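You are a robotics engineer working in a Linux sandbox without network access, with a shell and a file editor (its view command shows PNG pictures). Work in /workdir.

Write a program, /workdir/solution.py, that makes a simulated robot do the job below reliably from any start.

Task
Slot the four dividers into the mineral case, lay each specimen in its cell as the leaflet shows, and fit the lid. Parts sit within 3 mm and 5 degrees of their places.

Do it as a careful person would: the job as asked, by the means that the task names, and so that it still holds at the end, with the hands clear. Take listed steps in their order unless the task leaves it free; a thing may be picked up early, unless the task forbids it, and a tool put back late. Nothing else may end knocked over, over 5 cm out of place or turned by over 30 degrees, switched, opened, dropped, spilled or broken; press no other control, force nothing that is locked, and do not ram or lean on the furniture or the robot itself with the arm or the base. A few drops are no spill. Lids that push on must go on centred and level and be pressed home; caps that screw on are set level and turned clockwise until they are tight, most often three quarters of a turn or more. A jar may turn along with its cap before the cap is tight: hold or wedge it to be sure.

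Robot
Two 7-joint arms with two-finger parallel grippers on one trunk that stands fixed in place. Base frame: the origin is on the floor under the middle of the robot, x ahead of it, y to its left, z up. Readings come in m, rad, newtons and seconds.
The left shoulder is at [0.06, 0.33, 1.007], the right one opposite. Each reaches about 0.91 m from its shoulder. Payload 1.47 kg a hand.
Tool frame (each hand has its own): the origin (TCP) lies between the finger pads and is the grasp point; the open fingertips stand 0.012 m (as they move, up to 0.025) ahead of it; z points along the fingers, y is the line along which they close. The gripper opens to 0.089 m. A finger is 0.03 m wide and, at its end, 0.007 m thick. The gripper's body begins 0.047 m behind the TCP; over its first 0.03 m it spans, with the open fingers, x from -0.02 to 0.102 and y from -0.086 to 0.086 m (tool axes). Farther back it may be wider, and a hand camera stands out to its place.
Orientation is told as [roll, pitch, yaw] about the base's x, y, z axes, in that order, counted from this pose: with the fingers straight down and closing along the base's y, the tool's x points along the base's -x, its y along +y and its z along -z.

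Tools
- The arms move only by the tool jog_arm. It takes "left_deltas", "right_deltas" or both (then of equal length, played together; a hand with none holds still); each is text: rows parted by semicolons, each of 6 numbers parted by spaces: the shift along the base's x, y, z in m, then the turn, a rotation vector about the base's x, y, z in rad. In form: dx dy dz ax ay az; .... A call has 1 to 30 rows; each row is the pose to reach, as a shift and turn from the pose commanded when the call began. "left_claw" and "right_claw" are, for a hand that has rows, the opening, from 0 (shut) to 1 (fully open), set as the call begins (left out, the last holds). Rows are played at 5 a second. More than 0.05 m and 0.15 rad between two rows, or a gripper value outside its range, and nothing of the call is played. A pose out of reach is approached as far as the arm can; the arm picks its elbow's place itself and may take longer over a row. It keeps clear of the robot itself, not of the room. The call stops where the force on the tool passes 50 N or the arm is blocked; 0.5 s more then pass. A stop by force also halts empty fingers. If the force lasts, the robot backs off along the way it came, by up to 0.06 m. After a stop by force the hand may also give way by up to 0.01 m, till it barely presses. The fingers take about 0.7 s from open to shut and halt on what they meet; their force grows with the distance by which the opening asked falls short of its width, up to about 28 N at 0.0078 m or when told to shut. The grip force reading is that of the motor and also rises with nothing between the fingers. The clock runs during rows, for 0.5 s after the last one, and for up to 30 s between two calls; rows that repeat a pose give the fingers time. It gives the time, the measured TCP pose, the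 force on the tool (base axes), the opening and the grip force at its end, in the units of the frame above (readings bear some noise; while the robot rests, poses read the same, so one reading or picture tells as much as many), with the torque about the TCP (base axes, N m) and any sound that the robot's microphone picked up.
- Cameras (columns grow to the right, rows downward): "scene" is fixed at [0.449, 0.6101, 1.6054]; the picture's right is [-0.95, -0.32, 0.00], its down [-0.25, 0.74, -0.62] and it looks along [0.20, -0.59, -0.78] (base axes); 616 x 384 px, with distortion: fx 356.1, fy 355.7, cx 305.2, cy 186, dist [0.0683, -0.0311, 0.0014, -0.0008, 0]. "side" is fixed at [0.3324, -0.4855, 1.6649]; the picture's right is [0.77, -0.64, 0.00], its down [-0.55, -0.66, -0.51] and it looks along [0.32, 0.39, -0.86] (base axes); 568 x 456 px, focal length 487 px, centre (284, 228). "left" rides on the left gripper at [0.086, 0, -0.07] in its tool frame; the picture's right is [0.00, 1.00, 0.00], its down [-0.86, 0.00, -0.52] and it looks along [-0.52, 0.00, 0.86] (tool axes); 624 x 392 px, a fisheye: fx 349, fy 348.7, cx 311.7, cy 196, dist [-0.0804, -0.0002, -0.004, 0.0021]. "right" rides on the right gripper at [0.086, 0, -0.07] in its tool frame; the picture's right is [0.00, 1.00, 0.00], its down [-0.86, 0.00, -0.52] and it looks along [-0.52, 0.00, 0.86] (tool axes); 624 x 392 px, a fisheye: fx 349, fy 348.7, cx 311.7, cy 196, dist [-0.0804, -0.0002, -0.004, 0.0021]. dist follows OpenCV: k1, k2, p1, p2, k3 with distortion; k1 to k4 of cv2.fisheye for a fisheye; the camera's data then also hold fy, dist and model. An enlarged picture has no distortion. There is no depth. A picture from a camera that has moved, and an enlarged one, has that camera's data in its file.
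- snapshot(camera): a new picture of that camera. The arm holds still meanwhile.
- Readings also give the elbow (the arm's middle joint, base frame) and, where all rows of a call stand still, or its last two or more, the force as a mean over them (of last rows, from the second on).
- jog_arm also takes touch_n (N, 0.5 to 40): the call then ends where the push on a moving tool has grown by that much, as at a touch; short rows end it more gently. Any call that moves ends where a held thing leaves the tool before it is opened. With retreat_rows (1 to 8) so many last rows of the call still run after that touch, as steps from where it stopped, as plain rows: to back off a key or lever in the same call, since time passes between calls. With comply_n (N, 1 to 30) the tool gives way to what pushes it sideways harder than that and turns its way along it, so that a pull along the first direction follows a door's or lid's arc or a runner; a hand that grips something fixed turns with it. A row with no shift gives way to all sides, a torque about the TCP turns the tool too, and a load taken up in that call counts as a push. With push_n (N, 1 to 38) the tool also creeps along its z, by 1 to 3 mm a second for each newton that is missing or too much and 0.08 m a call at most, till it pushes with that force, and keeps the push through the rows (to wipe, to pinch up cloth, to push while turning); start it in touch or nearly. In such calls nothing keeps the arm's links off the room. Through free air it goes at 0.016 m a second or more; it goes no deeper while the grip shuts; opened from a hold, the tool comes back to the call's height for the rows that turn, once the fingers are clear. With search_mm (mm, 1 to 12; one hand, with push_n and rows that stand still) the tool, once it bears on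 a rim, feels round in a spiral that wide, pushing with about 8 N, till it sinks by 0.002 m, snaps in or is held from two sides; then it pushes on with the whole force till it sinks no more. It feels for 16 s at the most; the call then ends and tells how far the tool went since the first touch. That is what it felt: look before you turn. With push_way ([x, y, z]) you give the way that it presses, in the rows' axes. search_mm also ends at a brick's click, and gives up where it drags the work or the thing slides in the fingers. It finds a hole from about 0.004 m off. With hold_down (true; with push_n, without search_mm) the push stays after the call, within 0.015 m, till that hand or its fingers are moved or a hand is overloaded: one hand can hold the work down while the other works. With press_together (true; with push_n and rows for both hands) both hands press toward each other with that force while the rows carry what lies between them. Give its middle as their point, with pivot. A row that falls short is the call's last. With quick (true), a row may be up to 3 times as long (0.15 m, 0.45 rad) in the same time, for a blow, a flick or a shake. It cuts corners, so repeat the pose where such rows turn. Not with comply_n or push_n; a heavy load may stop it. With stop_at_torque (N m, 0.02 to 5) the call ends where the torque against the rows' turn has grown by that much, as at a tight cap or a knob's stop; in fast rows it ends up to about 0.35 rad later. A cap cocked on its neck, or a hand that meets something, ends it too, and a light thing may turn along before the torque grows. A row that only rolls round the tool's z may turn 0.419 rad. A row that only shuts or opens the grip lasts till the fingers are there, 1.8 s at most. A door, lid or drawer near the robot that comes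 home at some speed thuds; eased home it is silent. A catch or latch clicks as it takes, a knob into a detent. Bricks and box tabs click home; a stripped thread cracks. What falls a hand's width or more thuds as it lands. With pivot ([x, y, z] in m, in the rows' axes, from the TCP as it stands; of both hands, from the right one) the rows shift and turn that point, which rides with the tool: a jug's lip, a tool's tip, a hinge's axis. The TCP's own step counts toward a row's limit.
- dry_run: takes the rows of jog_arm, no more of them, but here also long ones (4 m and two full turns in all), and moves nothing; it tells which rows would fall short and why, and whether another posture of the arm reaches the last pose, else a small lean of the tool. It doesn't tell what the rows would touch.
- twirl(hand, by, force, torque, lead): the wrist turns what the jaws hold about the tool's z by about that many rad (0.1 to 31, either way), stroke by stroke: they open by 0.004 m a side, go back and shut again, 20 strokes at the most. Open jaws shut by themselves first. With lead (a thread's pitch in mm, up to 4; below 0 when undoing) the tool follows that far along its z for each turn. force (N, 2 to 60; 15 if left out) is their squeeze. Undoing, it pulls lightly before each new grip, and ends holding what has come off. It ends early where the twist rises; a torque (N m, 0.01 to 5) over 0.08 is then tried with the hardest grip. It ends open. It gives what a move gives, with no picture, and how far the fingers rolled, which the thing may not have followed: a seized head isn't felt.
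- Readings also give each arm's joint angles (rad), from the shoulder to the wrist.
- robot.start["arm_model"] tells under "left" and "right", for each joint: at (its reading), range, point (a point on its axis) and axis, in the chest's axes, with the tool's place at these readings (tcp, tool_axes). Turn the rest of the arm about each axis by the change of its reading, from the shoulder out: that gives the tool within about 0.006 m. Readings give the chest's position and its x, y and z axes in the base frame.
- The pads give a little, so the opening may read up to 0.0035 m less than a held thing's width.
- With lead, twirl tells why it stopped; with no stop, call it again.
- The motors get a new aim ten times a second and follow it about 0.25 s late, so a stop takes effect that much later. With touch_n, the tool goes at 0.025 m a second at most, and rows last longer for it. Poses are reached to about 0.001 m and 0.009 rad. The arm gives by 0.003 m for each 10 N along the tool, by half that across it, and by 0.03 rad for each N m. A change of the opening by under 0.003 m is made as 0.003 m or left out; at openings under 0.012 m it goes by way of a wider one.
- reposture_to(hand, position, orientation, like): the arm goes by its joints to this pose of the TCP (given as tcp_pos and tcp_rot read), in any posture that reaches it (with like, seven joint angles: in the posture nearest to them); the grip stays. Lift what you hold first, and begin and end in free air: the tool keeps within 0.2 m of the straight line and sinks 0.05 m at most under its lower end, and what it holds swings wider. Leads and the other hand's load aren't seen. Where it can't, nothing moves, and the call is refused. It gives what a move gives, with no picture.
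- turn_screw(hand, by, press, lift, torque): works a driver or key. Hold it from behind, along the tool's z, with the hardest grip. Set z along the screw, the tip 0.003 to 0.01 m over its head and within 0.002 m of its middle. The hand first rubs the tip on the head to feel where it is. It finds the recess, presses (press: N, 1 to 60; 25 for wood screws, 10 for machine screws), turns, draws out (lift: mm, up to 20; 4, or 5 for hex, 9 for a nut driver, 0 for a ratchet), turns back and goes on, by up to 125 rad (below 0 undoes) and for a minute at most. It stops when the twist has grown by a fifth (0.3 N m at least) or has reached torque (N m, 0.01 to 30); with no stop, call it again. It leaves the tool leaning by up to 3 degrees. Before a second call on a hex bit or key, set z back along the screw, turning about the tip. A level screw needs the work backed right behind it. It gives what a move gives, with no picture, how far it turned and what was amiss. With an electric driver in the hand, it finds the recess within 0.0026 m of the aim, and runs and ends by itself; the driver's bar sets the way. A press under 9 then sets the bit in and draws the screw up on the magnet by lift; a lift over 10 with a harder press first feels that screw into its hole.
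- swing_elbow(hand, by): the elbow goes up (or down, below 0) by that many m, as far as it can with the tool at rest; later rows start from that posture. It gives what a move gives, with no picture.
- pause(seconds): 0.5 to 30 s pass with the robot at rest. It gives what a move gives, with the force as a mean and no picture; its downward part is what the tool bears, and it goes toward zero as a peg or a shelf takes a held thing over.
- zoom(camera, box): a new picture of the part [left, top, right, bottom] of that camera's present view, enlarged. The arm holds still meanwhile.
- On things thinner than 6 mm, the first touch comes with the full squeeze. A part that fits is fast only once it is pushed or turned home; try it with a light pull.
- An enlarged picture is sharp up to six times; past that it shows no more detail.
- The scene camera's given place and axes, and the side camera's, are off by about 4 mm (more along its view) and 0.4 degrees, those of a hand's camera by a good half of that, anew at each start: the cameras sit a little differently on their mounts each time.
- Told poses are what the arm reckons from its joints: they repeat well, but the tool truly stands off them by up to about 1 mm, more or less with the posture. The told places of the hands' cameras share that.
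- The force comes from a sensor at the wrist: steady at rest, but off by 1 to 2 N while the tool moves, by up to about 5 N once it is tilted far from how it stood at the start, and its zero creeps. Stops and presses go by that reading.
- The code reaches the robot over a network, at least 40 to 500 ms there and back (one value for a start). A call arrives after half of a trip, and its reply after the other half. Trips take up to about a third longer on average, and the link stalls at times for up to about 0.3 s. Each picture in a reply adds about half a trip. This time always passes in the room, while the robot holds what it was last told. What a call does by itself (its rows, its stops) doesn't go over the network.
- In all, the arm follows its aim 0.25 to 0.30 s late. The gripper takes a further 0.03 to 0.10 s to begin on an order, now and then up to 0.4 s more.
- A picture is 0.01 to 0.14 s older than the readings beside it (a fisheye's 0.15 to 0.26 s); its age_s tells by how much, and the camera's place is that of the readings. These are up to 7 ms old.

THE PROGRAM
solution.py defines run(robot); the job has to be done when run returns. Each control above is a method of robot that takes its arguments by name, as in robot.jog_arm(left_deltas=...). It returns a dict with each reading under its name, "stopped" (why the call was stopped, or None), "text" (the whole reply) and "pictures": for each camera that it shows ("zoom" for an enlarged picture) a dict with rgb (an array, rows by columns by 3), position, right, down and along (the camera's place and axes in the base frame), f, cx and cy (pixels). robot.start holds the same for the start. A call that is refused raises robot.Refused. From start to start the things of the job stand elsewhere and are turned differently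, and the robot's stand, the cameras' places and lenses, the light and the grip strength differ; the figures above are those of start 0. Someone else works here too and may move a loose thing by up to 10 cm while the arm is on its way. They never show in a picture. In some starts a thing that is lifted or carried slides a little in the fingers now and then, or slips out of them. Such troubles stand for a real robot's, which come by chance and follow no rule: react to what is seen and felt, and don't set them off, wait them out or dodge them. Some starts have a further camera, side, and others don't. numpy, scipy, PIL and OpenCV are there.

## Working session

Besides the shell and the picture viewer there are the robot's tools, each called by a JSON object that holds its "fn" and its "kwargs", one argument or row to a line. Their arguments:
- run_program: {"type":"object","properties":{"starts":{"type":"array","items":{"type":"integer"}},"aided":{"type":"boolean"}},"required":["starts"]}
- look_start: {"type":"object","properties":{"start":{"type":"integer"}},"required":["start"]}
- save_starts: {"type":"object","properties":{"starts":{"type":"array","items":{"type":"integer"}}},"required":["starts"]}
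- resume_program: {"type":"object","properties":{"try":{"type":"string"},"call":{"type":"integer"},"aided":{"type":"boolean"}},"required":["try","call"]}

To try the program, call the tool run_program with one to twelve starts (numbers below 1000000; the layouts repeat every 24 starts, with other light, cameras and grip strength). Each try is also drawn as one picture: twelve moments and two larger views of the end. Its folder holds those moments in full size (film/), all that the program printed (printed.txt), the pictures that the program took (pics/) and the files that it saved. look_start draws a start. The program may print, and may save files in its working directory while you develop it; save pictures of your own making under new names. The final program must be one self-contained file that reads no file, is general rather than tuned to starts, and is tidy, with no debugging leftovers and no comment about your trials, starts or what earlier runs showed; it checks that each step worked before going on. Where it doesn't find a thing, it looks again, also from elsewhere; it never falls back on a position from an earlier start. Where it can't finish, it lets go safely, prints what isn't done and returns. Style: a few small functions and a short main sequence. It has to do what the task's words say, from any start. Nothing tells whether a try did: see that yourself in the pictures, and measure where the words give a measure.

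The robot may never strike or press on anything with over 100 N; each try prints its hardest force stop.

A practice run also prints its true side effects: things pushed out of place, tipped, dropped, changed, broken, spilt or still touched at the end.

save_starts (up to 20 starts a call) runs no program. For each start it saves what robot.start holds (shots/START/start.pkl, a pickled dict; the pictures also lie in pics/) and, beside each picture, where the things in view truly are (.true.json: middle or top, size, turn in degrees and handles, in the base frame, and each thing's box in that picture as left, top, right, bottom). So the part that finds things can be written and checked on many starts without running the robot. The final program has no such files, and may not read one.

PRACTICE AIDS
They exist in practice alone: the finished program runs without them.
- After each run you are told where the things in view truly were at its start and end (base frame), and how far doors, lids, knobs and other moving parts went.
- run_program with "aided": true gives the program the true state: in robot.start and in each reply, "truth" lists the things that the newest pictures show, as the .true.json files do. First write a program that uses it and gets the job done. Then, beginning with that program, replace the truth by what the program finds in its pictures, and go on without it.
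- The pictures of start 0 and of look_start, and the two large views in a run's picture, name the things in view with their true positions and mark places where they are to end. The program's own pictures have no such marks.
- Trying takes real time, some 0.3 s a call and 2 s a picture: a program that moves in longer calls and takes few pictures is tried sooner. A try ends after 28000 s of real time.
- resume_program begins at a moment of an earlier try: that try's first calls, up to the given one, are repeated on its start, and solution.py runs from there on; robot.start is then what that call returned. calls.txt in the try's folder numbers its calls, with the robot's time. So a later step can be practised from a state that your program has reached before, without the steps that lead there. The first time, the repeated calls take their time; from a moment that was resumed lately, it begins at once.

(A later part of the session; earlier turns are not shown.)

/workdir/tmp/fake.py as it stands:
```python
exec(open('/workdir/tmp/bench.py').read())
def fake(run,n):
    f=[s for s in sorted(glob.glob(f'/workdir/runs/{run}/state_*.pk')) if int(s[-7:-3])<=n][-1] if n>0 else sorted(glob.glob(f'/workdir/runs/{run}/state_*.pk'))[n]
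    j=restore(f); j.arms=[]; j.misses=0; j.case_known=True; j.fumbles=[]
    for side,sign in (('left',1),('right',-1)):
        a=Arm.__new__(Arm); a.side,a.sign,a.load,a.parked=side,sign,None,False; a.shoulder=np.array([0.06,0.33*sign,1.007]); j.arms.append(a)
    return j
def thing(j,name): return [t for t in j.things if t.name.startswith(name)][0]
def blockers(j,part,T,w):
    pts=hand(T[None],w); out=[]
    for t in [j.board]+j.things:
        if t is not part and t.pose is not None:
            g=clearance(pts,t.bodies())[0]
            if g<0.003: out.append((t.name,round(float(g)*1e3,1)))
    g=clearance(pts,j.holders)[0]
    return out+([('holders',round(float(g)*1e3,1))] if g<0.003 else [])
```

{"fn": "resume_program", "kwargs": {
  "try": "037_start66",
  "call": 194
}}

```text
start 66: the program ran to its end; ended at 1315 s after 160 calls; force stops 0; side effects: none; picture: runs/040_start66/film.png
truly, at the start (base frame, m): mineral case middle [0.674, 0.005, 0.767], turned -90.0 degrees; long divider middle [0.55, 0.27, 0.76], turned -90.0 degrees; short divider middle [0.77, -0.26, 0.76], turned -90.0 degrees; long divider middle [0.59, 0.27, 0.76], turned -90.0 degrees; short divider middle [0.81, -0.26, 0.76], turned -90.0 degrees; jasper specimen middle [0.734, -0.397, 0.755], turned 17.0 degrees; malachite specimen middle [0.564, -0.185, 0.759], turned -63.0 degrees; quartz specimen middle [0.701, -0.259, 0.759], turned -107.0 degrees; sodalite specimen middle [0.571, -0.358, 0.759], turned -154.0 degrees; sulphur specimen middle [0.66, -0.407, 0.751], turned 54.0 degrees; amethyst specimen middle [0.643, -0.341, 0.759], turned -139.0 degrees; rhodonite specimen middle [0.563, -0.26, 0.759], turned -104.0 degrees; obsidian specimen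 middle [0.642, -0.201, 0.759], turned 152.0 degrees; calcite specimen middle [0.632, -0.26, 0.759], turned -107.0 degrees; glazed case lid middle [0.73, 0.275, 0.764], turned -90.0 degrees; blue craft board middle [0.685, 0.005, 0.748], turned -90.0 degrees
truly, at the end (base frame, m): mineral case middle [0.671, 0.006, 0.767], turned -90.0 degrees; long divider middle [0.641, 0.006, 0.768], turned -90.0 degrees; short divider middle [0.671, 0.04, 0.768], turned 180.0 degrees; long divider middle [0.701, 0.006, 0.768], turned -90.0 degrees; short divider middle [0.826, -0.193, 0.75], turned -103.0 degrees; jasper specimen middle [0.734, -0.397, 0.755], turned 15.0 degrees; malachite specimen middle [0.559, -0.184, 0.759], turned -63.0 degrees; quartz specimen middle [0.696, -0.26, 0.759], turned -107.0 degrees; sodalite specimen middle [0.566, -0.358, 0.759], turned -155.0 degrees; sulphur specimen middle [0.66, -0.407, 0.751], turned 54.0 degrees; amethyst specimen middle [0.638, -0.342, 0.759], turned -139.0 degrees; rhodonite specimen middle [0.558, -0.26, 0.759], turned -104.0 degrees; obsidian specimen middle [0.637, -0.201, 0.759], turned 152.0 degrees; calcite specimen middle [0.627, -0.26, 0.759], turned -107.0 degrees; glazed case lid middle [0.728, 0.274, 0.764], turned -90.0 degrees
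right short divider False
```

```bash
cd /workdir; grep -E "^(MEASURE|ROUTE|RAKE|TAKE|INSTALL|CARRY|SIGHT|DETOUR)" runs/040_start66/log.txt | cut -c1-170 | head -70; echo ------; grep -nE "^(MEASURE right|ROUTE right|RAKE|TAKE right|INSTALL)" runs/037_start66/log.txt | cut -c1-170 | head -90
```

```text
MEASURE right short divider True [ 833.8 -263.2  750. ] yaw -84.8 tilt 89.9   (2s)
DETOUR right short divider [0.637 0.    0.87 ] cost 1047.6 (0s)
ROUTE right short divider right REST [0.637 0.    0.87 ] cost 1047.6 w 24.0+13.5 take [-1.48  0.09  0.02] hold [ 0.   -0.01  0.79] (0s)
RAKE right short divider [ 827.5 -223.2  750. ] yaw -103.4 tilt 89.9 (14s)
MEASURE right short divider True [ 833.7 -263.2  750. ] yaw -84.9 tilt 89.9   (2s)
DETOUR right short divider [0.637 0.    0.87 ] cost 1047.6 (0s)
ROUTE right short divider right REST [0.637 0.    0.87 ] cost 1047.6 w 24.0+13.6 take [1.66 0.09 0.01] hold [-3.14 -0.    0.79] (0s)
RAKE right short divider [ 832.6 -227.3  750. ] yaw -100.5 tilt 89.9 (15s)
MEASURE right short divider True [ 833.7 -263.4  750.2] yaw -85.0 tilt 90.0   (2s)
DETOUR right short divider [0.637 0.    0.87 ] cost 1047.8 (0s)
ROUTE right short divider right REST [0.637 0.    0.87 ] cost 1047.8 w 24.0+15.9 take [-1.48  0.09  0.02] hold [ 0.01 -0.02  0.79] (0s)
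RAKE right short divider [ 828.4 -218.4  750.2] yaw -101.8 tilt 90.0 (16s)
MEASURE right short divider True [ 842.9 -194.   746.4] yaw -90.2 tilt 115.3   (2s)
DETOUR right short divider [0.637 0.    0.87 ] cost 1201.4 (0s)
ROUTE right short divider right REST [0.637 0.    0.87 ] cost 1201.4 w 24.0+13.0 take [-1.65 -0.33  0.41] hold [ 0.17 -0.44  0.74] (0s)
RAKE right short divider [ 841.  -208.3  746.4] yaw -100.4 tilt 115.3 (15s)
MEASURE right short divider True [ 839.4 -214.6  750.2] yaw -90.4 tilt 90.1   (2s)
DETOUR right short divider [0.637 0.    0.87 ] cost 1051.0 (0s)
ROUTE right short divider right REST [0.637 0.    0.87 ] cost 1051.0 w 24.0+16.0 take [-1.58  0.09  0.  ] hold [ 0.   -0.    0.79] (0s)
RAKE right short divider [ 839.1 -207.9  750.2] yaw -100.3 tilt 90.1 (14s)
MEASURE right short divider True [ 839.6 -207.   750.1] yaw -90.2 tilt 90.1   (2s)
DETOUR right short divider [0.637 0.    0.87 ] cost 1051.7 (0s)
ROUTE right short divider right REST [0.637 0.    0.87 ] cost 1051.7 w 24.0+16.0 take [-1.58  0.09  0.  ] hold [ 0.   -0.    0.79] (0s)
RAKE right short divider [ 838.8 -205.6  750.1] yaw -100.6 tilt 90.1 (14s)
MEASURE right short divider True [ 839.4 -206.3  750.1] yaw -90.2 tilt 90.1   (2s)
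DETOUR right short divider [0.637 0.    0.87 ] cost 1051.3 (0s)
ROUTE right short divider right REST [0.637 0.    0.87 ] cost 1051.3 w 24.0+16.0 take [1.57 0.09 0.  ] hold [-3.14 -0.    0.79] (0s)
RAKE right short divider [ 839.6 -199.4  750.1] yaw -99.5 tilt 90.1 (16s)
MEASURE right short divider True [ 839.2 -196.7  750.1] yaw -90.2 tilt 90.1   (2s)
DETOUR right short divider [0.637 0.    0.87 ] cost 1051.7 (0s)
ROUTE right short divider right REST [0.637 0.    0.87 ] cost 1051.7 w 24.0+16.0 take [-1.57  0.09  0.02] hold [ 0.01 -0.03  0.79] (0s)
RAKE right short divider [ 839.1 -197.2  750.1] yaw -100.4 tilt 90.1 (13s)
MEASURE right short divider True [ 825.1 -194.5  749.9] yaw -95.1 tilt 90.1   (2s)
DETOUR right short divider [0.637 0.    0.87 ] cost 1027.4 (0s)
ROUTE right short divider right REST [0.637 0.    0.87 ] cost 1027.4 w 24.0+16.0 take [-1.65  0.1   0.18] hold [ 0.08 -0.2   0.78] (0s)
RAKE right short divider [ 809.4 -192.9  749.9] yaw -106.1 tilt 90.1 (15s)
MEASURE right short divider True [ 825.5 -195.1  750. ] yaw -97.1 tilt 90.0   (2s)
DETOUR right short divider [0.637 0.    0.87 ] cost 1022.8 (0s)
ROUTE right short divider right REST [0.637 0.    0.87 ] cost 1022.8 w 24.0+14.9 take [-1.69  0.11  0.16] hold [ 0.07 -0.19  0.78] (0s)
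RAKE right short divider [ 816.9 -187.2  750. ] yaw -113.3 tilt 90.0 (14s)
MEASURE right short divider True [ 825.7 -193.4  750. ] yaw -98.5 tilt 90.1   (2s)
DETOUR right short divider [0.637 0.    0.87 ] cost 1020.5 (0s)
ROUTE right short divider right REST [0.637 0.    0.87 ] cost 1020.5 w 24.0+13.2 take [-1.71  0.11  0.15] hold [ 0.07 -0.18  0.78] (0s)
RAKE right short divider [ 811.6 -193.6  750. ] yaw -112.1 tilt 90.1 (15s)
MEASURE right short divider True [ 825.6 -194.   750. ] yaw -101.1 tilt 89.9   (2s)
DETOUR right short divider [0.637 0.    0.87 ] cost 1015.0 (1s)
ROUTE right short divider right REST [0.637 0.    0.87 ] cost 1015.0 w 24.0+15.5 take [-1.76  0.12  0.13] hold [ 0.06 -0.17  0.78] (1s)
RAKE right short divider [ 814.3 -190.   750. ] yaw -111.4 tilt 89.9 (15s)
INSTALL right short divider False call 156 t 1309 (203s)
------
155:INSTALL far long divider True call 108 t 298 (14s)
206:INSTALL near long divider True call 142 t 405 (15s)
258:INSTALL left short divider True call 177 t 503 (10s)
268:MEASURE right short divider True [ 809.  -260.6  760.1] yaw -89.9 tilt 0.3   (2s)
269:ROUTE right short divider right seat cost 3.1 w 4.0+16.0 take [1.59 0.18 0.15] hold [-0.    0.15 -0.  ] (4s)
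277:TAKE right short divider True width 4.0 (4.0) (0s)
289:MEASURE right short divider True [ 833.7 -263.   750. ] yaw -84.8 tilt 89.9   (2s)
291:ROUTE right short divider right REST [0.637 0.    0.87 ] cost 1047.5 w 24.0+16.0 take [-1.48  0.09  0.02] hold [ 0.   -0.01  0.79] (1s)
302:RAKE right short divider [ 826.6 -207.8  750. ] yaw -100.8 tilt 89.9 (7s)
311:MEASURE right short divider True [ 833.8 -263.2  750.3] yaw -84.9 tilt 90.1   (2s)
313:ROUTE right short divider right REST [0.637 0.    0.87 ] cost 1048.9 w 24.0+11.4 take [-1.48  0.09  0.01] hold [ 0.   -0.    0.79] (0s)
324:RAKE right short divider [ 833.4 -226.3  750.3] yaw -103.9 tilt 90.1 (7s)
333:MEASURE right short divider True [ 833.6 -263.3  750. ] yaw -84.9 tilt 90.1   (2s)
335:ROUTE right short divider right REST [0.637 0.    0.87 ] cost 1048.3 w 24.0+16.0 take [-1.48  0.09  0.01] hold [ 0.   -0.    0.79] (0s)
346:RAKE right short divider [ 830.6 -235.1  750. ] yaw -104.5 tilt 90.1 (8s)
355:MEASURE right short divider True [ 833.7 -263.3  749.9] yaw -84.9 tilt 90.2   (2s)
357:ROUTE right short divider right REST [0.637 0.    0.87 ] cost 1048.8 w 24.0+15.0 take [1.66 0.09 0.02] hold [-3.14 -0.01  0.79] (1s)
368:RAKE right short divider [ 829.7 -314.7  749.9] yaw -105.4 tilt 90.2 (7s)
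377:MEASURE right short divider True [ 833.9 -263.1  750.3] yaw -84.8 tilt 90.2   (2s)
379:ROUTE right short divider right REST [0.637 0.    0.87 ] cost 1049.2 w 24.0+16.0 take [1.66 0.08 0.02] hold [-3.14 -0.01  0.79] (0s)
390:RAKE right short divider [ 830.9 -233.   750.3] yaw -104.5 tilt 90.2 (7s)
399:MEASURE right short divider True [ 833.5 -263.1  750. ] yaw -84.9 tilt 90.1   (2s)
401:ROUTE right short divider right REST [0.637 0.    0.87 ] cost 1048.4 w 24.0+16.0 take [-1.48  0.09  0.02] hold [ 0.   -0.01  0.79] (0s)
412:RAKE right short divider [ 825.8 -207.5  750. ] yaw -104.9 tilt 90.1 (7s)
421:MEASURE right short divider True [ 833.6 -263.2  750.2] yaw -85.0 tilt 90.1   (2s)
423:ROUTE right short divider right REST [0.637 0.    0.87 ] cost 1048.5 w 24.0+14.0 take [-1.48  0.09  0.01] hold [ 0.   -0.01  0.79] (1s)
434:RAKE right short divider [ 831.6 -296.5  750.2] yaw -103.9 tilt 90.1 (8s)
443:MEASURE right short divider True [ 833.6 -263.1  750. ] yaw -84.8 tilt 90.2   (2s)
445:ROUTE right short divider right REST [0.637 0.    0.87 ] cost 1048.7 w 24.0+14.7 take [1.66 0.09 0.01] hold [-3.14 -0.    0.79] (1s)
456:RAKE right short divider [ 831.7 -232.9  750. ] yaw -105.4 tilt 90.2 (6s)
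465:MEASURE right short divider True [ 833.9 -262.9  750.2] yaw -84.8 tilt 90.2   (2s)
467:ROUTE right short divider right REST [0.637 0.    0.87 ] cost 1049.2 w 24.0+16.0 take [1.66 0.09 0.02] hold [-3.14 -0.01  0.79] (0s)
478:RAKE right short divider [ 828.3 -324.7  750.2] yaw -107.1 tilt 90.2 (7s)
487:MEASURE right short divider True [ 833.4 -263.2  749.8] yaw -84.8 tilt 89.9   (2s)
489:ROUTE right short divider right REST [0.637 0.    0.87 ] cost 1047.3 w 24.0+13.8 take [-1.48  0.09  0.01] hold [ 0.   -0.    0.79] (1s)
500:RAKE right short divider [ 824.5 -201.7  749.8] yaw -105.4 tilt 89.9 (7s)
509:MEASURE right short divider True [ 833.7 -263.4  750.2] yaw -84.9 tilt 90.1   (3s)
511:ROUTE right short divider right REST [0.637 0.    0.87 ] cost 1048.4 w 24.0+12.3 take [1.66 0.09 0.03] hold [-3.13 -0.02  0.79] (1s)
522:RAKE right short divider [ 833.6 -226.5  750.2] yaw -103.7 tilt 90.1 (7s)
523:INSTALL right short divider False call 347 t 1053 (115s)
570:MEASURE right short divider True [ 833.7 -263.3  750.1] yaw -84.9 tilt 90.2   (2s)
572:ROUTE right short divider right REST [0.637 0.    0.87 ] cost 1048.9 w 24.0+16.0 take [-1.48  0.09  0.01] hold [ 0.   -0.01  0.79] (1s)
583:RAKE right short divider [ 832.8 -229.7  750.1] yaw -104.5 tilt 90.2 (7s)
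592:MEASURE right short divider True [ 833.7 -263.2  749.9] yaw -84.9 tilt 90.1   (2s)
594:ROUTE right short divider right REST [0.637 0.    0.87 ] cost 1048.7 w 24.0+13.6 take [1.66 0.08 0.04] hold [-3.13 -0.04  0.79] (1s)
605:RAKE right short divider [ 834.3 -226.3  749.9] yaw -103.9 tilt 90.1 (7s)
614:MEASURE right short divider True [ 833.8 -262.9  750.1] yaw -84.9 tilt 89.9   (2s)
616:ROUTE right short divider right REST [0.637 0.    0.87 ] cost 1047.9 w 24.0+14.2 take [1.66 0.09 0.01] hold [-3.14 -0.01  0.79] (0s)
627:RAKE right short divider [ 832.2 -308.6  750.1] yaw -105.9 tilt 89.9 (7s)
636:MEASURE right short divider True [ 833.7 -263.1  750. ] yaw -84.8 tilt 90.1   (2s)
638:ROUTE right short divider right REST [0.637 0.    0.87 ] cost 1048.5 w 24.0+15.7 take [-1.48  0.09  0.02] hold [ 0.   -0.01  0.79] (0s)
649:RAKE right short divider [ 829.6 -227.1  750. ] yaw -99.5 tilt 90.1 (8s)
658:MEASURE right short divider True [ 833.7 -263.4  750.1] yaw -84.8 tilt 90.2   (2s)
660:ROUTE right short divider right REST [0.637 0.    0.87 ] cost 1049.1 w 24.0+15.8 take [-1.48  0.09  0.01] hold [ 0.   -0.01  0.79] (1s)
667:RAKE right short divider [ 830.  -308.3  750.1] yaw -106.2 tilt 90.2 (8s)
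676:MEASURE right short divider True [ 835.7 -325.   750.1] yaw -97.6 tilt 89.9   (2s)
678:ROUTE right short divider right REST [0.637 0.    0.87 ] cost 1038.7 w 24.0+14.9 take [-1.7   0.09 -0.01] hold [-0.    0.    0.79] (1s)
685:RAKE right short divider [ 835.  -334.2  750.1] yaw -106.1 tilt 89.9 (7s)
694:MEASURE right short divider True [ 833.3 -328.7  750.1] yaw -104.1 tilt 90.4   (2s)
696:ROUTE right short divider right REST [0.637 0.    0.87 ] cost 1027.0 w 24.0+12.0 take [-1.81  0.12  0.16] hold [ 0.08 -0.2   0.78] (1s)
703:RAKE right short divider [ 828.1 -354.5  750.1] yaw -115.3 tilt 90.4 (7s)
712:MEASURE right short divider True [ 828.4 -330.3  750.2] yaw -99.7 tilt 90.2   (2s)
714:ROUTE right short divider right REST [0.637 0.    0.87 ] cost 1029.7 w 24.0+16.0 take [-1.74  0.09 -0.01] hold [ 0.   -0.01  0.79] (1s)
721:RAKE right short divider [ 804.7 -321.8  750.2] yaw -76.2 tilt 90.2 (7s)
730:MEASURE right short divider True [ 811.5 -311.8  754. ] yaw -76.8 tilt 112.5   (2s)
732:ROUTE right short divider right REST [0.637 0.    0.87 ] cost 1137.4 w 24.0+11.2 take [ 1.86 -0.19 -0.46] hold [2.97 0.44 0.74] (1s)
739:RAKE right short divider [ 810.2 -311.8  754. ] yaw -58.3 tilt 112.5 (7s)
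748:MEASURE right short divider True [ 808.1 -313.3  754.4] yaw -64.4 tilt 112.6   (2s)
750:ROUTE right short divider right REST [0.637 0.    0.87 ] cost 1087.5 w 24.0+15.8 take [-1.06 -0.09 -0.49] hold [-0.17  0.44  0.74] (0s)
757:RAKE right short divider [ 750.2 -259.7  754.4] yaw -54.2 tilt 112.6 (9s)
766:MEASURE right short divider True [ 789.2 -282.7  755.1] yaw -61.8 tilt 92.1   (2s)
767:ROUTE right short divider right REST [0.637 0.    0.87 ] cost 10.8 w 24.0+16.0 take [-1.03 -0.    0.  ] hold [ 0.02 -0.06  0.78] (2s)
775:TAKE right short divider True width 24.0 (24.0) (0s)
778:ROUTE right short divider left seat cost 4.1 w 4.0+13.5 take [ 0.04  0.09 -0.78] hold [-0.    0.08 -0.  ] (4s)
787:TAKE right short divider True width 4.0 (4.0) (0s)
816:INSTALL right short divider False call 540 t 1737 (109s)
866:MEASURE right short divider True [671.4 -28.3 767.6] yaw -0.8 tilt 0.9  off [ 0.1 -0.3 -0.9] mm [ 0.9 -0.  -0.3] deg (2s)
875:TAKE right short divider True width 4.0 (4.0) (0s)
894:MEASURE right short divider True [ 576.8 -122.7  760.4] yaw -0.4 tilt 0.2   (2s)
895:ROUTE right short divider right seat cost 2.8 w 4.0+3.4 take [-0.01  0.13  0.04] hold [-0.01  0.14 -0.  ] (11s)
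903:TAKE right short divider True width 4.0 (4.0) (0s)
935:MEASURE right short divider True [671.3 -24.9 768. ] yaw -0.9 tilt 0.5  off [ 0.4  0.2 -0.5] mm [0.5 0.1 0.2] deg (2s)
936:INSTALL right short divider True call 625 t 1980 (18s)
1012:INSTALL jasper True call 676 t 2141 (34s)
1062:INSTALL malachite True call 708 t 2244 (25s)
1111:INSTALL quartz True call 743 t 2338 (10s)
1159:INSTALL sodalite True call 775 t 2420 (9s)
1207:INSTALL sulphur True call 807 t 2500 (10s)
1255:INSTALL amethyst True call 839 t 2584 (10s)
1304:INSTALL rhodonite True call 871 t 2684 (30s)
```

View /workdir/runs/040_start66/film.png

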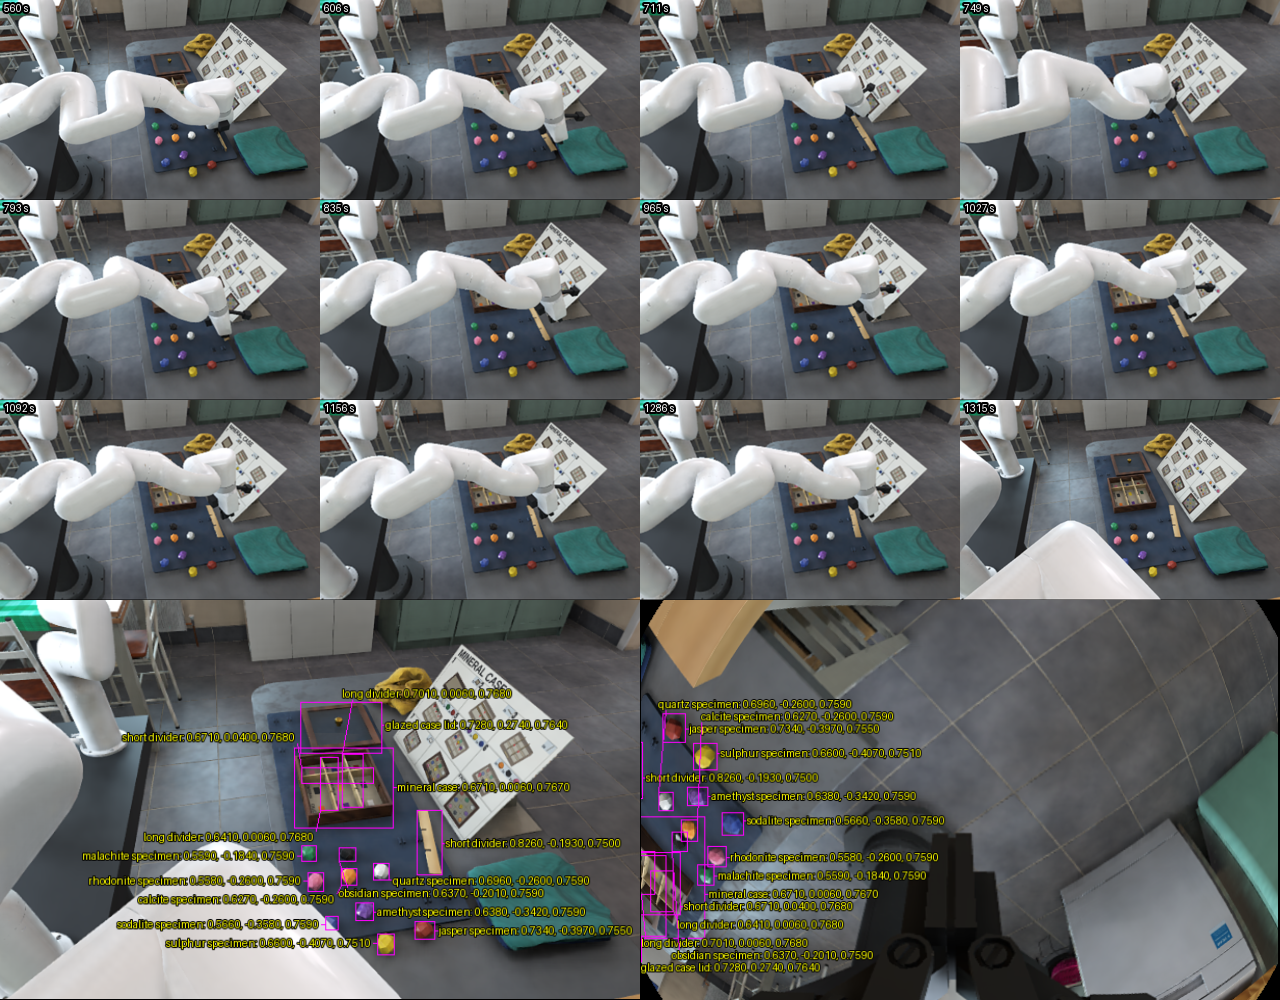

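```bash
cd /workdir && grep -n "" runs/040_start66/log.txt | grep -vE " look |zoom" | tail -62 | cut -c1-230; cat tmp/dev.py | head -60
```

```text
152:   c107 t1060 r 21 [ 0.8189 -0.1523  0.9054] [ 0.44  0.42 -0.15] err [ 0.2  0.2 -0.1] [-1.  2.  2.] F [-0.6, -0.2, -0.1] w 0.0887 0.1 q [ 0.4  1.  -0.2  0.9 -0.1  0.9 -0.1]  M [-0.02, -0.08, 0.03]  
154:   c110 t1068 r 35 [ 0.7692 -0.2017  0.8946] [2.54 0.2  0.22] err [-0. -0. -0.] [ 1. -1. -1.] F [0.1, 0.6, -0.1] w 0.0887 0.0 q [-0.1  0.8  0.4  1.2 -0.2  1.  -2.3]  M [-0.11, 0.01, 0.0]  
156:  best right short divider [ 825.1 -194.5  749.9] yaw -95.1 tilt 90.1 support 0.94 d [-14.    2.7  -0.1] [-0.1  0.1  5.3] (0s)
157:  best right short divider [ 825.1 -194.5  749.9] yaw -95.1 tilt 90.1 support 0.94 d [-0.  0.  0.] [-0.  0.  0.] (0s)
158:MEASURE right short divider True [ 825.1 -194.5  749.9] yaw -95.1 tilt 90.1   (2s)
159:DETOUR right short divider [0.637 0.    0.87 ] cost 1027.4 (0s)
160:ROUTE right short divider right REST [0.637 0.    0.87 ] cost 1027.4 w 24.0+16.0 take [-1.65  0.1   0.18] hold [ 0.08 -0.2   0.78] (0s)
161:   c113 t1095 r 41 [ 0.8265 -0.265   0.7992] [-0.07  0.26 -0.02] err [0.3 0.6 0.4] [-5.  2.  4.] F [0.3, 0.2, 0.2] w 0.0 22.2 q [ 0.2  1.1 -0.1  0.8  0.1  0.9  0.1]  M [-0.04, 0.03, 0.02]  
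162:   c114 t1100 r 38 [ 0.8265 -0.265   0.7542] [-0.07  0.26 -0.02] err [ 0.4  0.5 24. ] [-5.  4.  2.] F [-0.2, -0.1, 0.7] w 0.0 22.8 q [ 0.2  1.2 -0.1  0.8  0.1  0.9  0.1] {'touch_n': 2.5} M [-0.01, 0.0, 0.02] SHORT ["stopped in
163:  feel 2N left 24.0 (0s)
164:   c115 t1106 r 30 [ 0.8006 -0.2622  0.7785] [-0.07  0.26 -0.02] err [ 1.1 -0.3 -3.6] [-2. -5. -0.] F [1.2, -0.6, 4.4] w 0.0 22.6 q [ 0.2  1.  -0.1  1.1  0.1  0.7  0.1] {'push_n': 5, 'push_way': [0, 0, -1], 'touch_n': 10} M [-
165:   c116 t1113 r 30 [ 0.7794 -0.2598  0.7749] [-0.39  0.24 -0.1 ] err [ 1.2 -1.2 -0.6] [ 4. -4. -1.] F [2.6, -1.1, 5.8] w 0.0 21.3 q [ 0.3  1.  -0.3  1.2  0.1  0.7  0.5] {'push_n': 5, 'push_way': [0, 0, -1], 'touch_n': 10} M [0
166:   c117 t1115 r 10 [ 0.7797 -0.2601  0.8248] [-0.39  0.24 -0.1 ] err [-1.7  0.3 -4.3] [5. 4. 1.] F [-0.4, -0.2, -0.4] w 0.0 23.2 q [ 0.3  0.9 -0.3  1.2  0.1  0.8  0.5]  M [0.0, -0.08, 0.02]  
167:RAKE right short divider [ 809.4 -192.9  749.9] yaw -106.1 tilt 90.1 (15s)
168:   c118 t1120 r 14 [ 0.8011 -0.2694  0.8907] [-0.71  0.31  0.3 ] err [-0.1  0.2 -0.9] [ 1.  5. -0.] F [0.1, 0.7, -0.2] w 0.0887 0.0 q [ 0.1  0.8 -0.1  1.1  0.4  0.9  0.5]  M [-0.12, 0.02, -0.02]  
170:   c120 t1125 r 24 [ 0.8004 -0.1504  0.904 ] [ 0.5   0.34 -0.13] err [ 0.1 -0.1 -0.1] [-2.  1. -3.] F [-0.3, -0.1, -0.1] w 0.0887 0.1 q [ 0.4  1.  -0.1  0.9 -0.1  1.  -0.1]  M [-0.04, -0.04, 0.01]  
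172:   c123 t1133 r 34 [ 0.744  -0.1809  0.8952] [2.71 0.14 0.06] err [-0.5 -0.1 -0.5] [-1. -2.  0.] F [0.1, 0.0, -0.1] w 0.0887 0.0 q [-0.   0.8  0.4  1.2 -0.3  1.1 -2.4]  M [-0.03, 0.02, 0.01]  
174:  best right short divider [ 825.5 -195.1  750. ] yaw -97.1 tilt 90.0 support 0.96 d [16.1 -2.2  0.1] [ 36.2 176.2  -0. ] (0s)
175:  best right short divider [ 825.5 -195.1  750. ] yaw -97.1 tilt 90.0 support 0.96 d [ 0. -0.  0.] [ 0. -0. -0.] (0s)
176:MEASURE right short divider True [ 825.5 -195.1  750. ] yaw -97.1 tilt 90.0   (2s)
177:DETOUR right short divider [0.637 0.    0.87 ] cost 1022.8 (0s)
178:ROUTE right short divider right REST [0.637 0.    0.87 ] cost 1022.8 w 24.0+14.9 take [-1.69  0.11  0.16] hold [ 0.07 -0.19  0.78] (0s)
179:   c126 t1159 r 41 [ 0.8242 -0.2642  0.7993] [-0.01  0.27 -0.  ] err [ 0.4  0.4 -0.5] [-1.  1.  1.] F [-0.6, -0.1, -0.7] w 0.0 22.1 q [ 0.2  1.1 -0.1  0.9  0.1  0.9  0.1]  M [-0.02, -0.09, 0.01]  
180:   c127 t1164 r 37 [ 0.8242 -0.2642  0.7543] [-0.01  0.27 -0.  ] err [ 0.5  0.2 23.9] [-1.  1.  1.] F [0.2, 0.3, 0.3] w 0.0 22.4 q [ 0.1  1.1 -0.1  0.9  0.1  0.8  0.1] {'touch_n': 2.5} M [-0.07, -0.01, 0.0] SHORT ["stopped in 
181:  feel 2N left 23.9 (0s)
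182:   c128 t1170 r 30 [ 0.8101 -0.2509  0.7781] [-0.01  0.27 -0.  ] err [ 1.6 -2.6 -0.4] [-6. -4. -1.] F [-0.2, -2.5, 5.4] w 0.0 22.9 q [ 0.2  1.1 -0.1  1.   0.1  0.8  0.1] {'push_n': 5, 'push_way': [0, 0, -1], 'touch_n': 10} M [
183:   c129 t1177 r 30 [ 0.7793 -0.246   0.7777] [-0.48  0.24 -0.13] err [-0.1  1.9 -3.4] [ 10. -10.   3.] F [2.3, -1.3, 4.9] w 0.0 21.7 q [ 0.3  1.  -0.3  1.2  0.1  0.7  0.6] {'push_n': 5, 'push_way': [0, 0, -1], 'touch_n': 10} M
184:   c130 t1179 r 10 [ 0.7792 -0.2441  0.8243] [-0.48  0.25 -0.12] err [-1.8  0.6 -3.5] [-3.  8. -3.] F [-0.3, 0.0, -0.3] w 0.0 22.3 q [ 0.4  0.9 -0.3  1.2  0.1  0.8  0.6]  M [-0.03, -0.04, 0.01]  
185:RAKE right short divider [ 816.9 -187.2  750. ] yaw -113.3 tilt 90.0 (14s)
186:   c131 t1184 r 15 [ 0.8068 -0.2578  0.8929] [-0.99  0.25  0.2 ] err [-0.1  0.  -1.1] [-3.  4.  1.] F [0.1, 0.6, -0.3] w 0.0887 0.0 q [ 0.2  0.9 -0.2  1.   0.4  1.   0.9]  M [-0.1, 0.01, -0.02]  
188:   c133 t1189 r 25 [ 0.8083 -0.1594  0.9071] [ 0.48  0.33 -0.04] err [ 0.1  0.2 -0.6] [ 1. -3.  0.] F [-0.2, 0.0, -0.1] w 0.0887 0.0 q [ 0.3  0.9 -0.1  0.9 -0.   1.  -0.2]  M [-0.03, -0.04, 0.0]  
190:   c136 t1197 r 31 [ 0.7513 -0.1712  0.8952] [2.46 0.19 0.1 ] err [ 0.2 -0.3 -0.1] [ 1. -0.  3.] F [0.1, 0.2, -0.2] w 0.0887 0.1 q [-0.   0.8  0.3  1.2 -0.2  1.  -2.1]  M [-0.05, 0.01, 0.0]  
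192:  best right short divider [ 825.7 -193.4  750. ] yaw -98.7 tilt 89.9 support 0.97 d [ 8.8 -6.1 -0. ] [ -49.4 -173.    -0. ] (0s)
193:  best right short divider [ 825.7 -193.4  750. ] yaw -98.5 tilt 90.1 support 0.97 d [-0. -0.  0.] [0. 0. 0.] (0s)
194:MEASURE right short divider True [ 825.7 -193.4  750. ] yaw -98.5 tilt 90.1   (2s)
195:DETOUR right short divider [0.637 0.    0.87 ] cost 1020.5 (0s)
196:ROUTE right short divider right REST [0.637 0.    0.87 ] cost 1020.5 w 24.0+13.2 take [-1.71  0.11  0.15] hold [ 0.07 -0.18  0.78] (0s)
197:   c139 t1223 r 40 [ 0.8227 -0.264   0.7992] [-0.12  0.26 -0.03] err [ 0.  -0.4  0. ] [-2. -1.  5.] F [0.0, 0.0, -0.3] w 0.0 23.1 q [ 0.2  1.1 -0.2  0.9  0.1  0.9  0.2]  M [-0.03, 0.0, 0.01]  
198:   c140 t1228 r 38 [ 0.8227 -0.264   0.7542] [-0.12  0.26 -0.03] err [ 0.5  0.  24. ] [-2. -0.  5.] F [-0.1, -0.1, 0.2] w 0.0 22.3 q [ 0.2  1.2 -0.2  0.9  0.1  0.9  0.2] {'touch_n': 2.5} M [-0.02, -0.02, 0.01] SHORT ["stopped 
199:  feel 2N left 24.0 (0s)
200:   c141 t1235 r 30 [ 0.7993 -0.2645  0.7784] [-0.12  0.26 -0.03] err [ 1.2  0.8 -2.3] [ 2. -7. -5.] F [1.1, 0.3, 3.6] w 0.0 22.9 q [ 0.2  1.  -0.2  1.1  0.1  0.7  0.2] {'push_n': 5, 'push_way': [0, 0, -1], 'touch_n': 10} M [-0
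201:   c142 t1241 r 30 [ 0.7737 -0.2577  0.7761] [-0.52  0.24 -0.13] err [ 1.2 -2.2 -1.6] [ 3. -5.  1.] F [2.5, -1.9, 5.2] w 0.0 22.0 q [ 0.3  1.  -0.3  1.3  0.1  0.7  0.6] {'push_n': 5, 'push_way': [0, 0, -1], 'touch_n': 10} M [0
202:   c143 t1244 r 10 [ 0.7749 -0.2599  0.8245] [-0.52  0.24 -0.13] err [-2.4  1.7 -4.4] [3. 9. 0.] F [0.0, -0.5, -0.4] w 0.0 22.9 q [ 0.4  0.9 -0.3  1.3  0.1  0.8  0.6]  M [0.04, -0.01, 0.02]  
203:RAKE right short divider [ 811.6 -193.6  750. ] yaw -112.1 tilt 90.1 (15s)
204:   c144 t1248 r 13 [ 0.7953 -0.2677  0.8906] [-0.81  0.34  0.26] err [ 0.4 -0.4 -0.5] [-7.  4.  3.] F [0.2, 0.6, -0.3] w 0.0887 0.1 q [ 0.1  0.8 -0.1  1.2  0.5  0.8  0.6]  M [-0.1, 0.02, -0.02]  
206:   c146 t1254 r 24 [ 0.8037 -0.1559  0.905 ] [ 0.42  0.34 -0.12] err [-0.2  0.1 -0. ] [-3. -2. -5.] F [-0.1, -0.2, -0.1] w 0.0887 0.1 q [ 0.4  1.  -0.2  0.9 -0.1  1.  -0.1]  M [-0.02, -0.02, 0.02]  
208:   c149 t1262 r 34 [ 0.7467 -0.1785  0.8952] [2.59 0.16 0.07] err [ 0.2 -0.2  0.3] [ 1. -2.  1.] F [0.2, 0.2, -0.6] w 0.0887 0.1 q [-0.   0.8  0.4  1.2 -0.2  1.  -2.3]  M [-0.04, 0.03, 0.0]  
210:  best right short divider [ 825.6 -194.   750. ] yaw -101.2 tilt 89.9 support 0.97 d [14.  -0.4  0. ] [-0.1 -0.1 11. ] (0s)
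211:  best right short divider [ 825.6 -194.   750. ] yaw -101.1 tilt 89.9 support 0.97 d [-0. -0.  0.] [0. 0. 0.] (0s)
212:MEASURE right short divider True [ 825.6 -194.   750. ] yaw -101.1 tilt 89.9   (2s)
213:DETOUR right short divider [0.637 0.    0.87 ] cost 1015.0 (1s)
214:ROUTE right short divider right REST [0.637 0.    0.87 ] cost 1015.0 w 24.0+15.5 take [-1.76  0.12  0.13] hold [ 0.06 -0.17  0.78] (1s)
215:   c152 t1288 r 37 [ 0.8199 -0.2609  0.7991] [0.17 0.25 0.04] err [ 0.1 -0.2 -0.8] [-0.  2.  3.] F [0.0, 0.3, -0.1] w 0.0 23.0 q [ 0.1  1.1 -0.1  0.9  0.1  0.9 -0.1]  M [-0.07, 0.0, -0.01]  
216:   c153 t1293 r 37 [ 0.8199 -0.2609  0.7541] [0.17 0.25 0.04] err [ 0.2  0.1 24.1] [-0.  2.  3.] F [0.0, 0.2, 0.2] w 0.0 22.2 q [ 0.1  1.1 -0.1  0.9  0.1  0.9 -0.1] {'touch_n': 2.5} M [-0.05, -0.02, 0.0] SHORT ["stopped in row
217:  feel 2N left 24.1 (0s)
218:   c154 t1300 r 30 [ 0.8012 -0.2542  0.7779] [0.17 0.25 0.04] err [ 2.4 -1.4 -0.5] [-3. -8.  1.] F [1.3, -0.9, 5.3] w 0.0 22.8 q [ 0.1  1.  -0.1  1.1  0.1  0.8 -0.1] {'push_n': 5, 'push_way': [0, 0, -1], 'touch_n': 10} M [-0.0
219:   c155 t1306 r 30 [ 0.7836 -0.2516  0.7774] [-0.13  0.26 -0.04] err [ 0.2  0.  -3. ] [ 4. -1.  2.] F [2.7, -1.3, 5.1] w 0.0 22.2 q [ 0.2  1.  -0.2  1.2  0.1  0.7  0.2] {'push_n': 5, 'push_way': [0, 0, -1], 'touch_n': 10} M [-
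220:   c156 t1309 r 10 [ 0.7838 -0.2516  0.8244] [-0.13  0.26 -0.03] err [-2.9  1.6 -4.7] [1. 9. 1.] F [0.1, 0.0, -0.3] w 0.0 22.7 q [ 0.3  0.9 -0.2  1.2  0.1  0.8  0.2]  M [-0.03, 0.01, 0.01]  
221:RAKE right short divider [ 814.3 -190.   750. ] yaw -111.4 tilt 89.9 (15s)
222:INSTALL right short divider False call 156 t 1309 (203s)
223:>> right short divider False
224:   c157 t1314 r 26 [ 0.48 -0.71  1.03] [-0.7  0.   0. ] err [ 0.2 -0.1 -0.4] [-1. -6. -2.] F [0.4, -0.2, -0.3] w 0.0 22.5 q [-0.3  0.3 -0.5  1.5  0.2  1.4 -0.1]  M [0.01, 0.06, 0.01]  
# ---- development scaffolding
import pickle, time as _time
np.set_printoptions(suppress=True, linewidth=200)
_logf = open('log.txt', 'w'); _print = print
def log(*a): _print(*a, file=_logf, flush=True)
def print(*a): _print(*a); log('>>', *a)
TAG = ['v']; _count = [0]; LAST = {'calls': 0, 'truth': {}}
def _truth(reply):
    LAST['calls'] += 1
    if 'truth' in reply: LAST['truth'] = reply['truth']
_read = Arm.read
def _r(self, reply):
    LAST['reply'] = reply; self.reply = reply
    if reply is not self.robot.start: _truth(reply)
    return _read(self, reply)
Arm.read = _r
def _z(self, frame):
    self.zreply = self.robot.zoom(camera=self.side, box=frame)
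    _truth(self.zreply)
    return self.zreply['pictures']['zoom']
Arm.zoom = _z
_look = Arm.look
def _l(self, point=None, span=None):
    v = _look(self, point, span); log('   c%d look' % LAST['calls'], _count[0] + 1, TAG[0])
    p = dict(self.zreply['pictures']['zoom']); rgb = p.pop('rgb')
    p.update(png=cv2.imencode('.png', rgb[:, :, ::-1])[1], tool=self.pose, width=self.width, mount=self.mount, side=self.side, tag=TAG[0], point=np.array(point), truth=self.zreply.get('truth'))
    _count[0] += 1; v.name = '%03d_%s' % (_count[0], TAG[0])
    pickle.dump(p, open(v.name + '.pkl', 'wb'))
    return v
Arm.look = _l
_jog = Arm.jog
def _j(self, poses, width=None, **how):
    out = _jog(self, poses, width, **how); r = self.reply; T = poses[-1]
    extra = [l[:160] for l in r["text"].split("\n") if not l.startswith(("left_", "right_", "chest", "time_s", "truth")) and "allow a turn" not in l]
    log('   c%d t%.0f' % (LAST['calls'], r['time_s']), self.side[0], len(poses), T[:3, 3].round(4), attitude(T).round(2), 'err', ((self.pose - T)[:3, 3] * 1e3).round(1), (turn_of(self.pose @ inv(T)) * 1e3).round(0), 'F', r[self.side + '_ft_force'], 'w', self.width, r[self.side + '_grasp_force'], 'q', np.round(r[self.side + '_joint angles'], 1), {k: v for k, v in how.items()} or '', 'M', r[self.side + '_ft_torque'], '' if out else 'SHORT', extra or '')
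    return out
Arm.jog = _j
```

```bash
cd /workdir && grep -h "^RAKE" runs/0[23]*/log.txt | awk '{print $2}' | sort | uniq -c; grep -lE "^RAKE" runs/0[234]*/log.txt; cp -r src old/src14; grep -n "ridges\|handles\|presses\|arctan2(.*pose\[1, 0\]" src/*.py tmp/dev*.py tmp/smoke.py; cat tmp/dev2.py | grep -n -i -A6 "rake"
```

```text
     16 calcite
     18 far
     65 left
      9 obsidian
     13 quartz
      1 rhodonite
     49 right
runs/023_start23/log.txt
runs/023_start25/log.txt
runs/023_start40/log.txt
runs/024_start30/log.txt
runs/024_start31/log.txt
runs/024_start32/log.txt
runs/024_start34/log.txt
runs/024_start64/log.txt
runs/025_start30/log.txt
runs/026_start34/log.txt
runs/027_start64/log.txt
runs/028_start31/log.txt
runs/030_start30/log.txt
runs/031_start30/log.txt
runs/032_start35/log.txt
runs/034_start43/log.txt
runs/037_start61/log.txt
runs/037_start66/log.txt
runs/038_start61/log.txt
runs/039_start66/log.txt
runs/040_start66/log.txt
src/job.py:109:        point, lengthwise, views = part.pose[:3, 3], np.arctan2(part.pose[1, 0], part.pose[0, 0]), []
src/job.py:396:            gaps = np.array([clearance(put(T, part.ridges) * (1, 1, 0) + 0.5 * UP, [wall], 0) for T in ways])
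src/job.py:412:        move = cheapest(self.plan(part, part.pose, stops[-1:], kind=partial(presses, spot)) for spot in part.handles())
src/kit.py:13:def presses(handle, start, shares):
src/kit.py:60:    def handles(self):
src/kit.py:138:        self.solids, self.ridges = [box((length, 0.004, 0.024))], box((length, 0.004, 0.024), step=(0.008, 1, 0.012))
src/kit.py:162:        level = pose([*self.pose[:2, 3], BOARD], np.arctan2(self.pose[1, 0], self.pose[0, 0]) * UP)
src/kit.py:203:    def handles(self):
src/kit.py:250:    ridges = box((0.198, 0.222, 0), (0, 0, -0.013), 0.02)
src/kit.py:288:        self.ridges = np.r_[self.solids[0], np.vstack(np.array([(1, 3), (2, 2), (3, 1)]) / 4 @ self.solids[0][ends])]
src/kit.py:362:        points = self.ridges @ turns[:, :3, :3]
tmp/smoke.py:22:print(cheapest(j.plan(d,d.pose,j.tow(d)[-1:],kind=partial(presses,spot)) for spot in d.handles()).cost)
43:_wrap(Job, 'rake', lambda s, o, p: 'RAKE %s %s' % (p.name, _fmt(p.pose)))
44-_wrap(Job, 'put_down', lambda s, o, *a: 'PUTDOWN')
45-_wrap(Job, 'carry', lambda s, o, p, m: 'CARRY %s %s' % (p.name, _off(s, p)))
46-_wrap(Job, 'install', lambda s, o, p: (_dump(s), 'INSTALL %s %s call %d t %.0f' % (p.name, o, LAST['calls'], LAST['reply']['time_s']))[1])
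47-
48-_install = Job.install
49-_BUDGET = [260]
```

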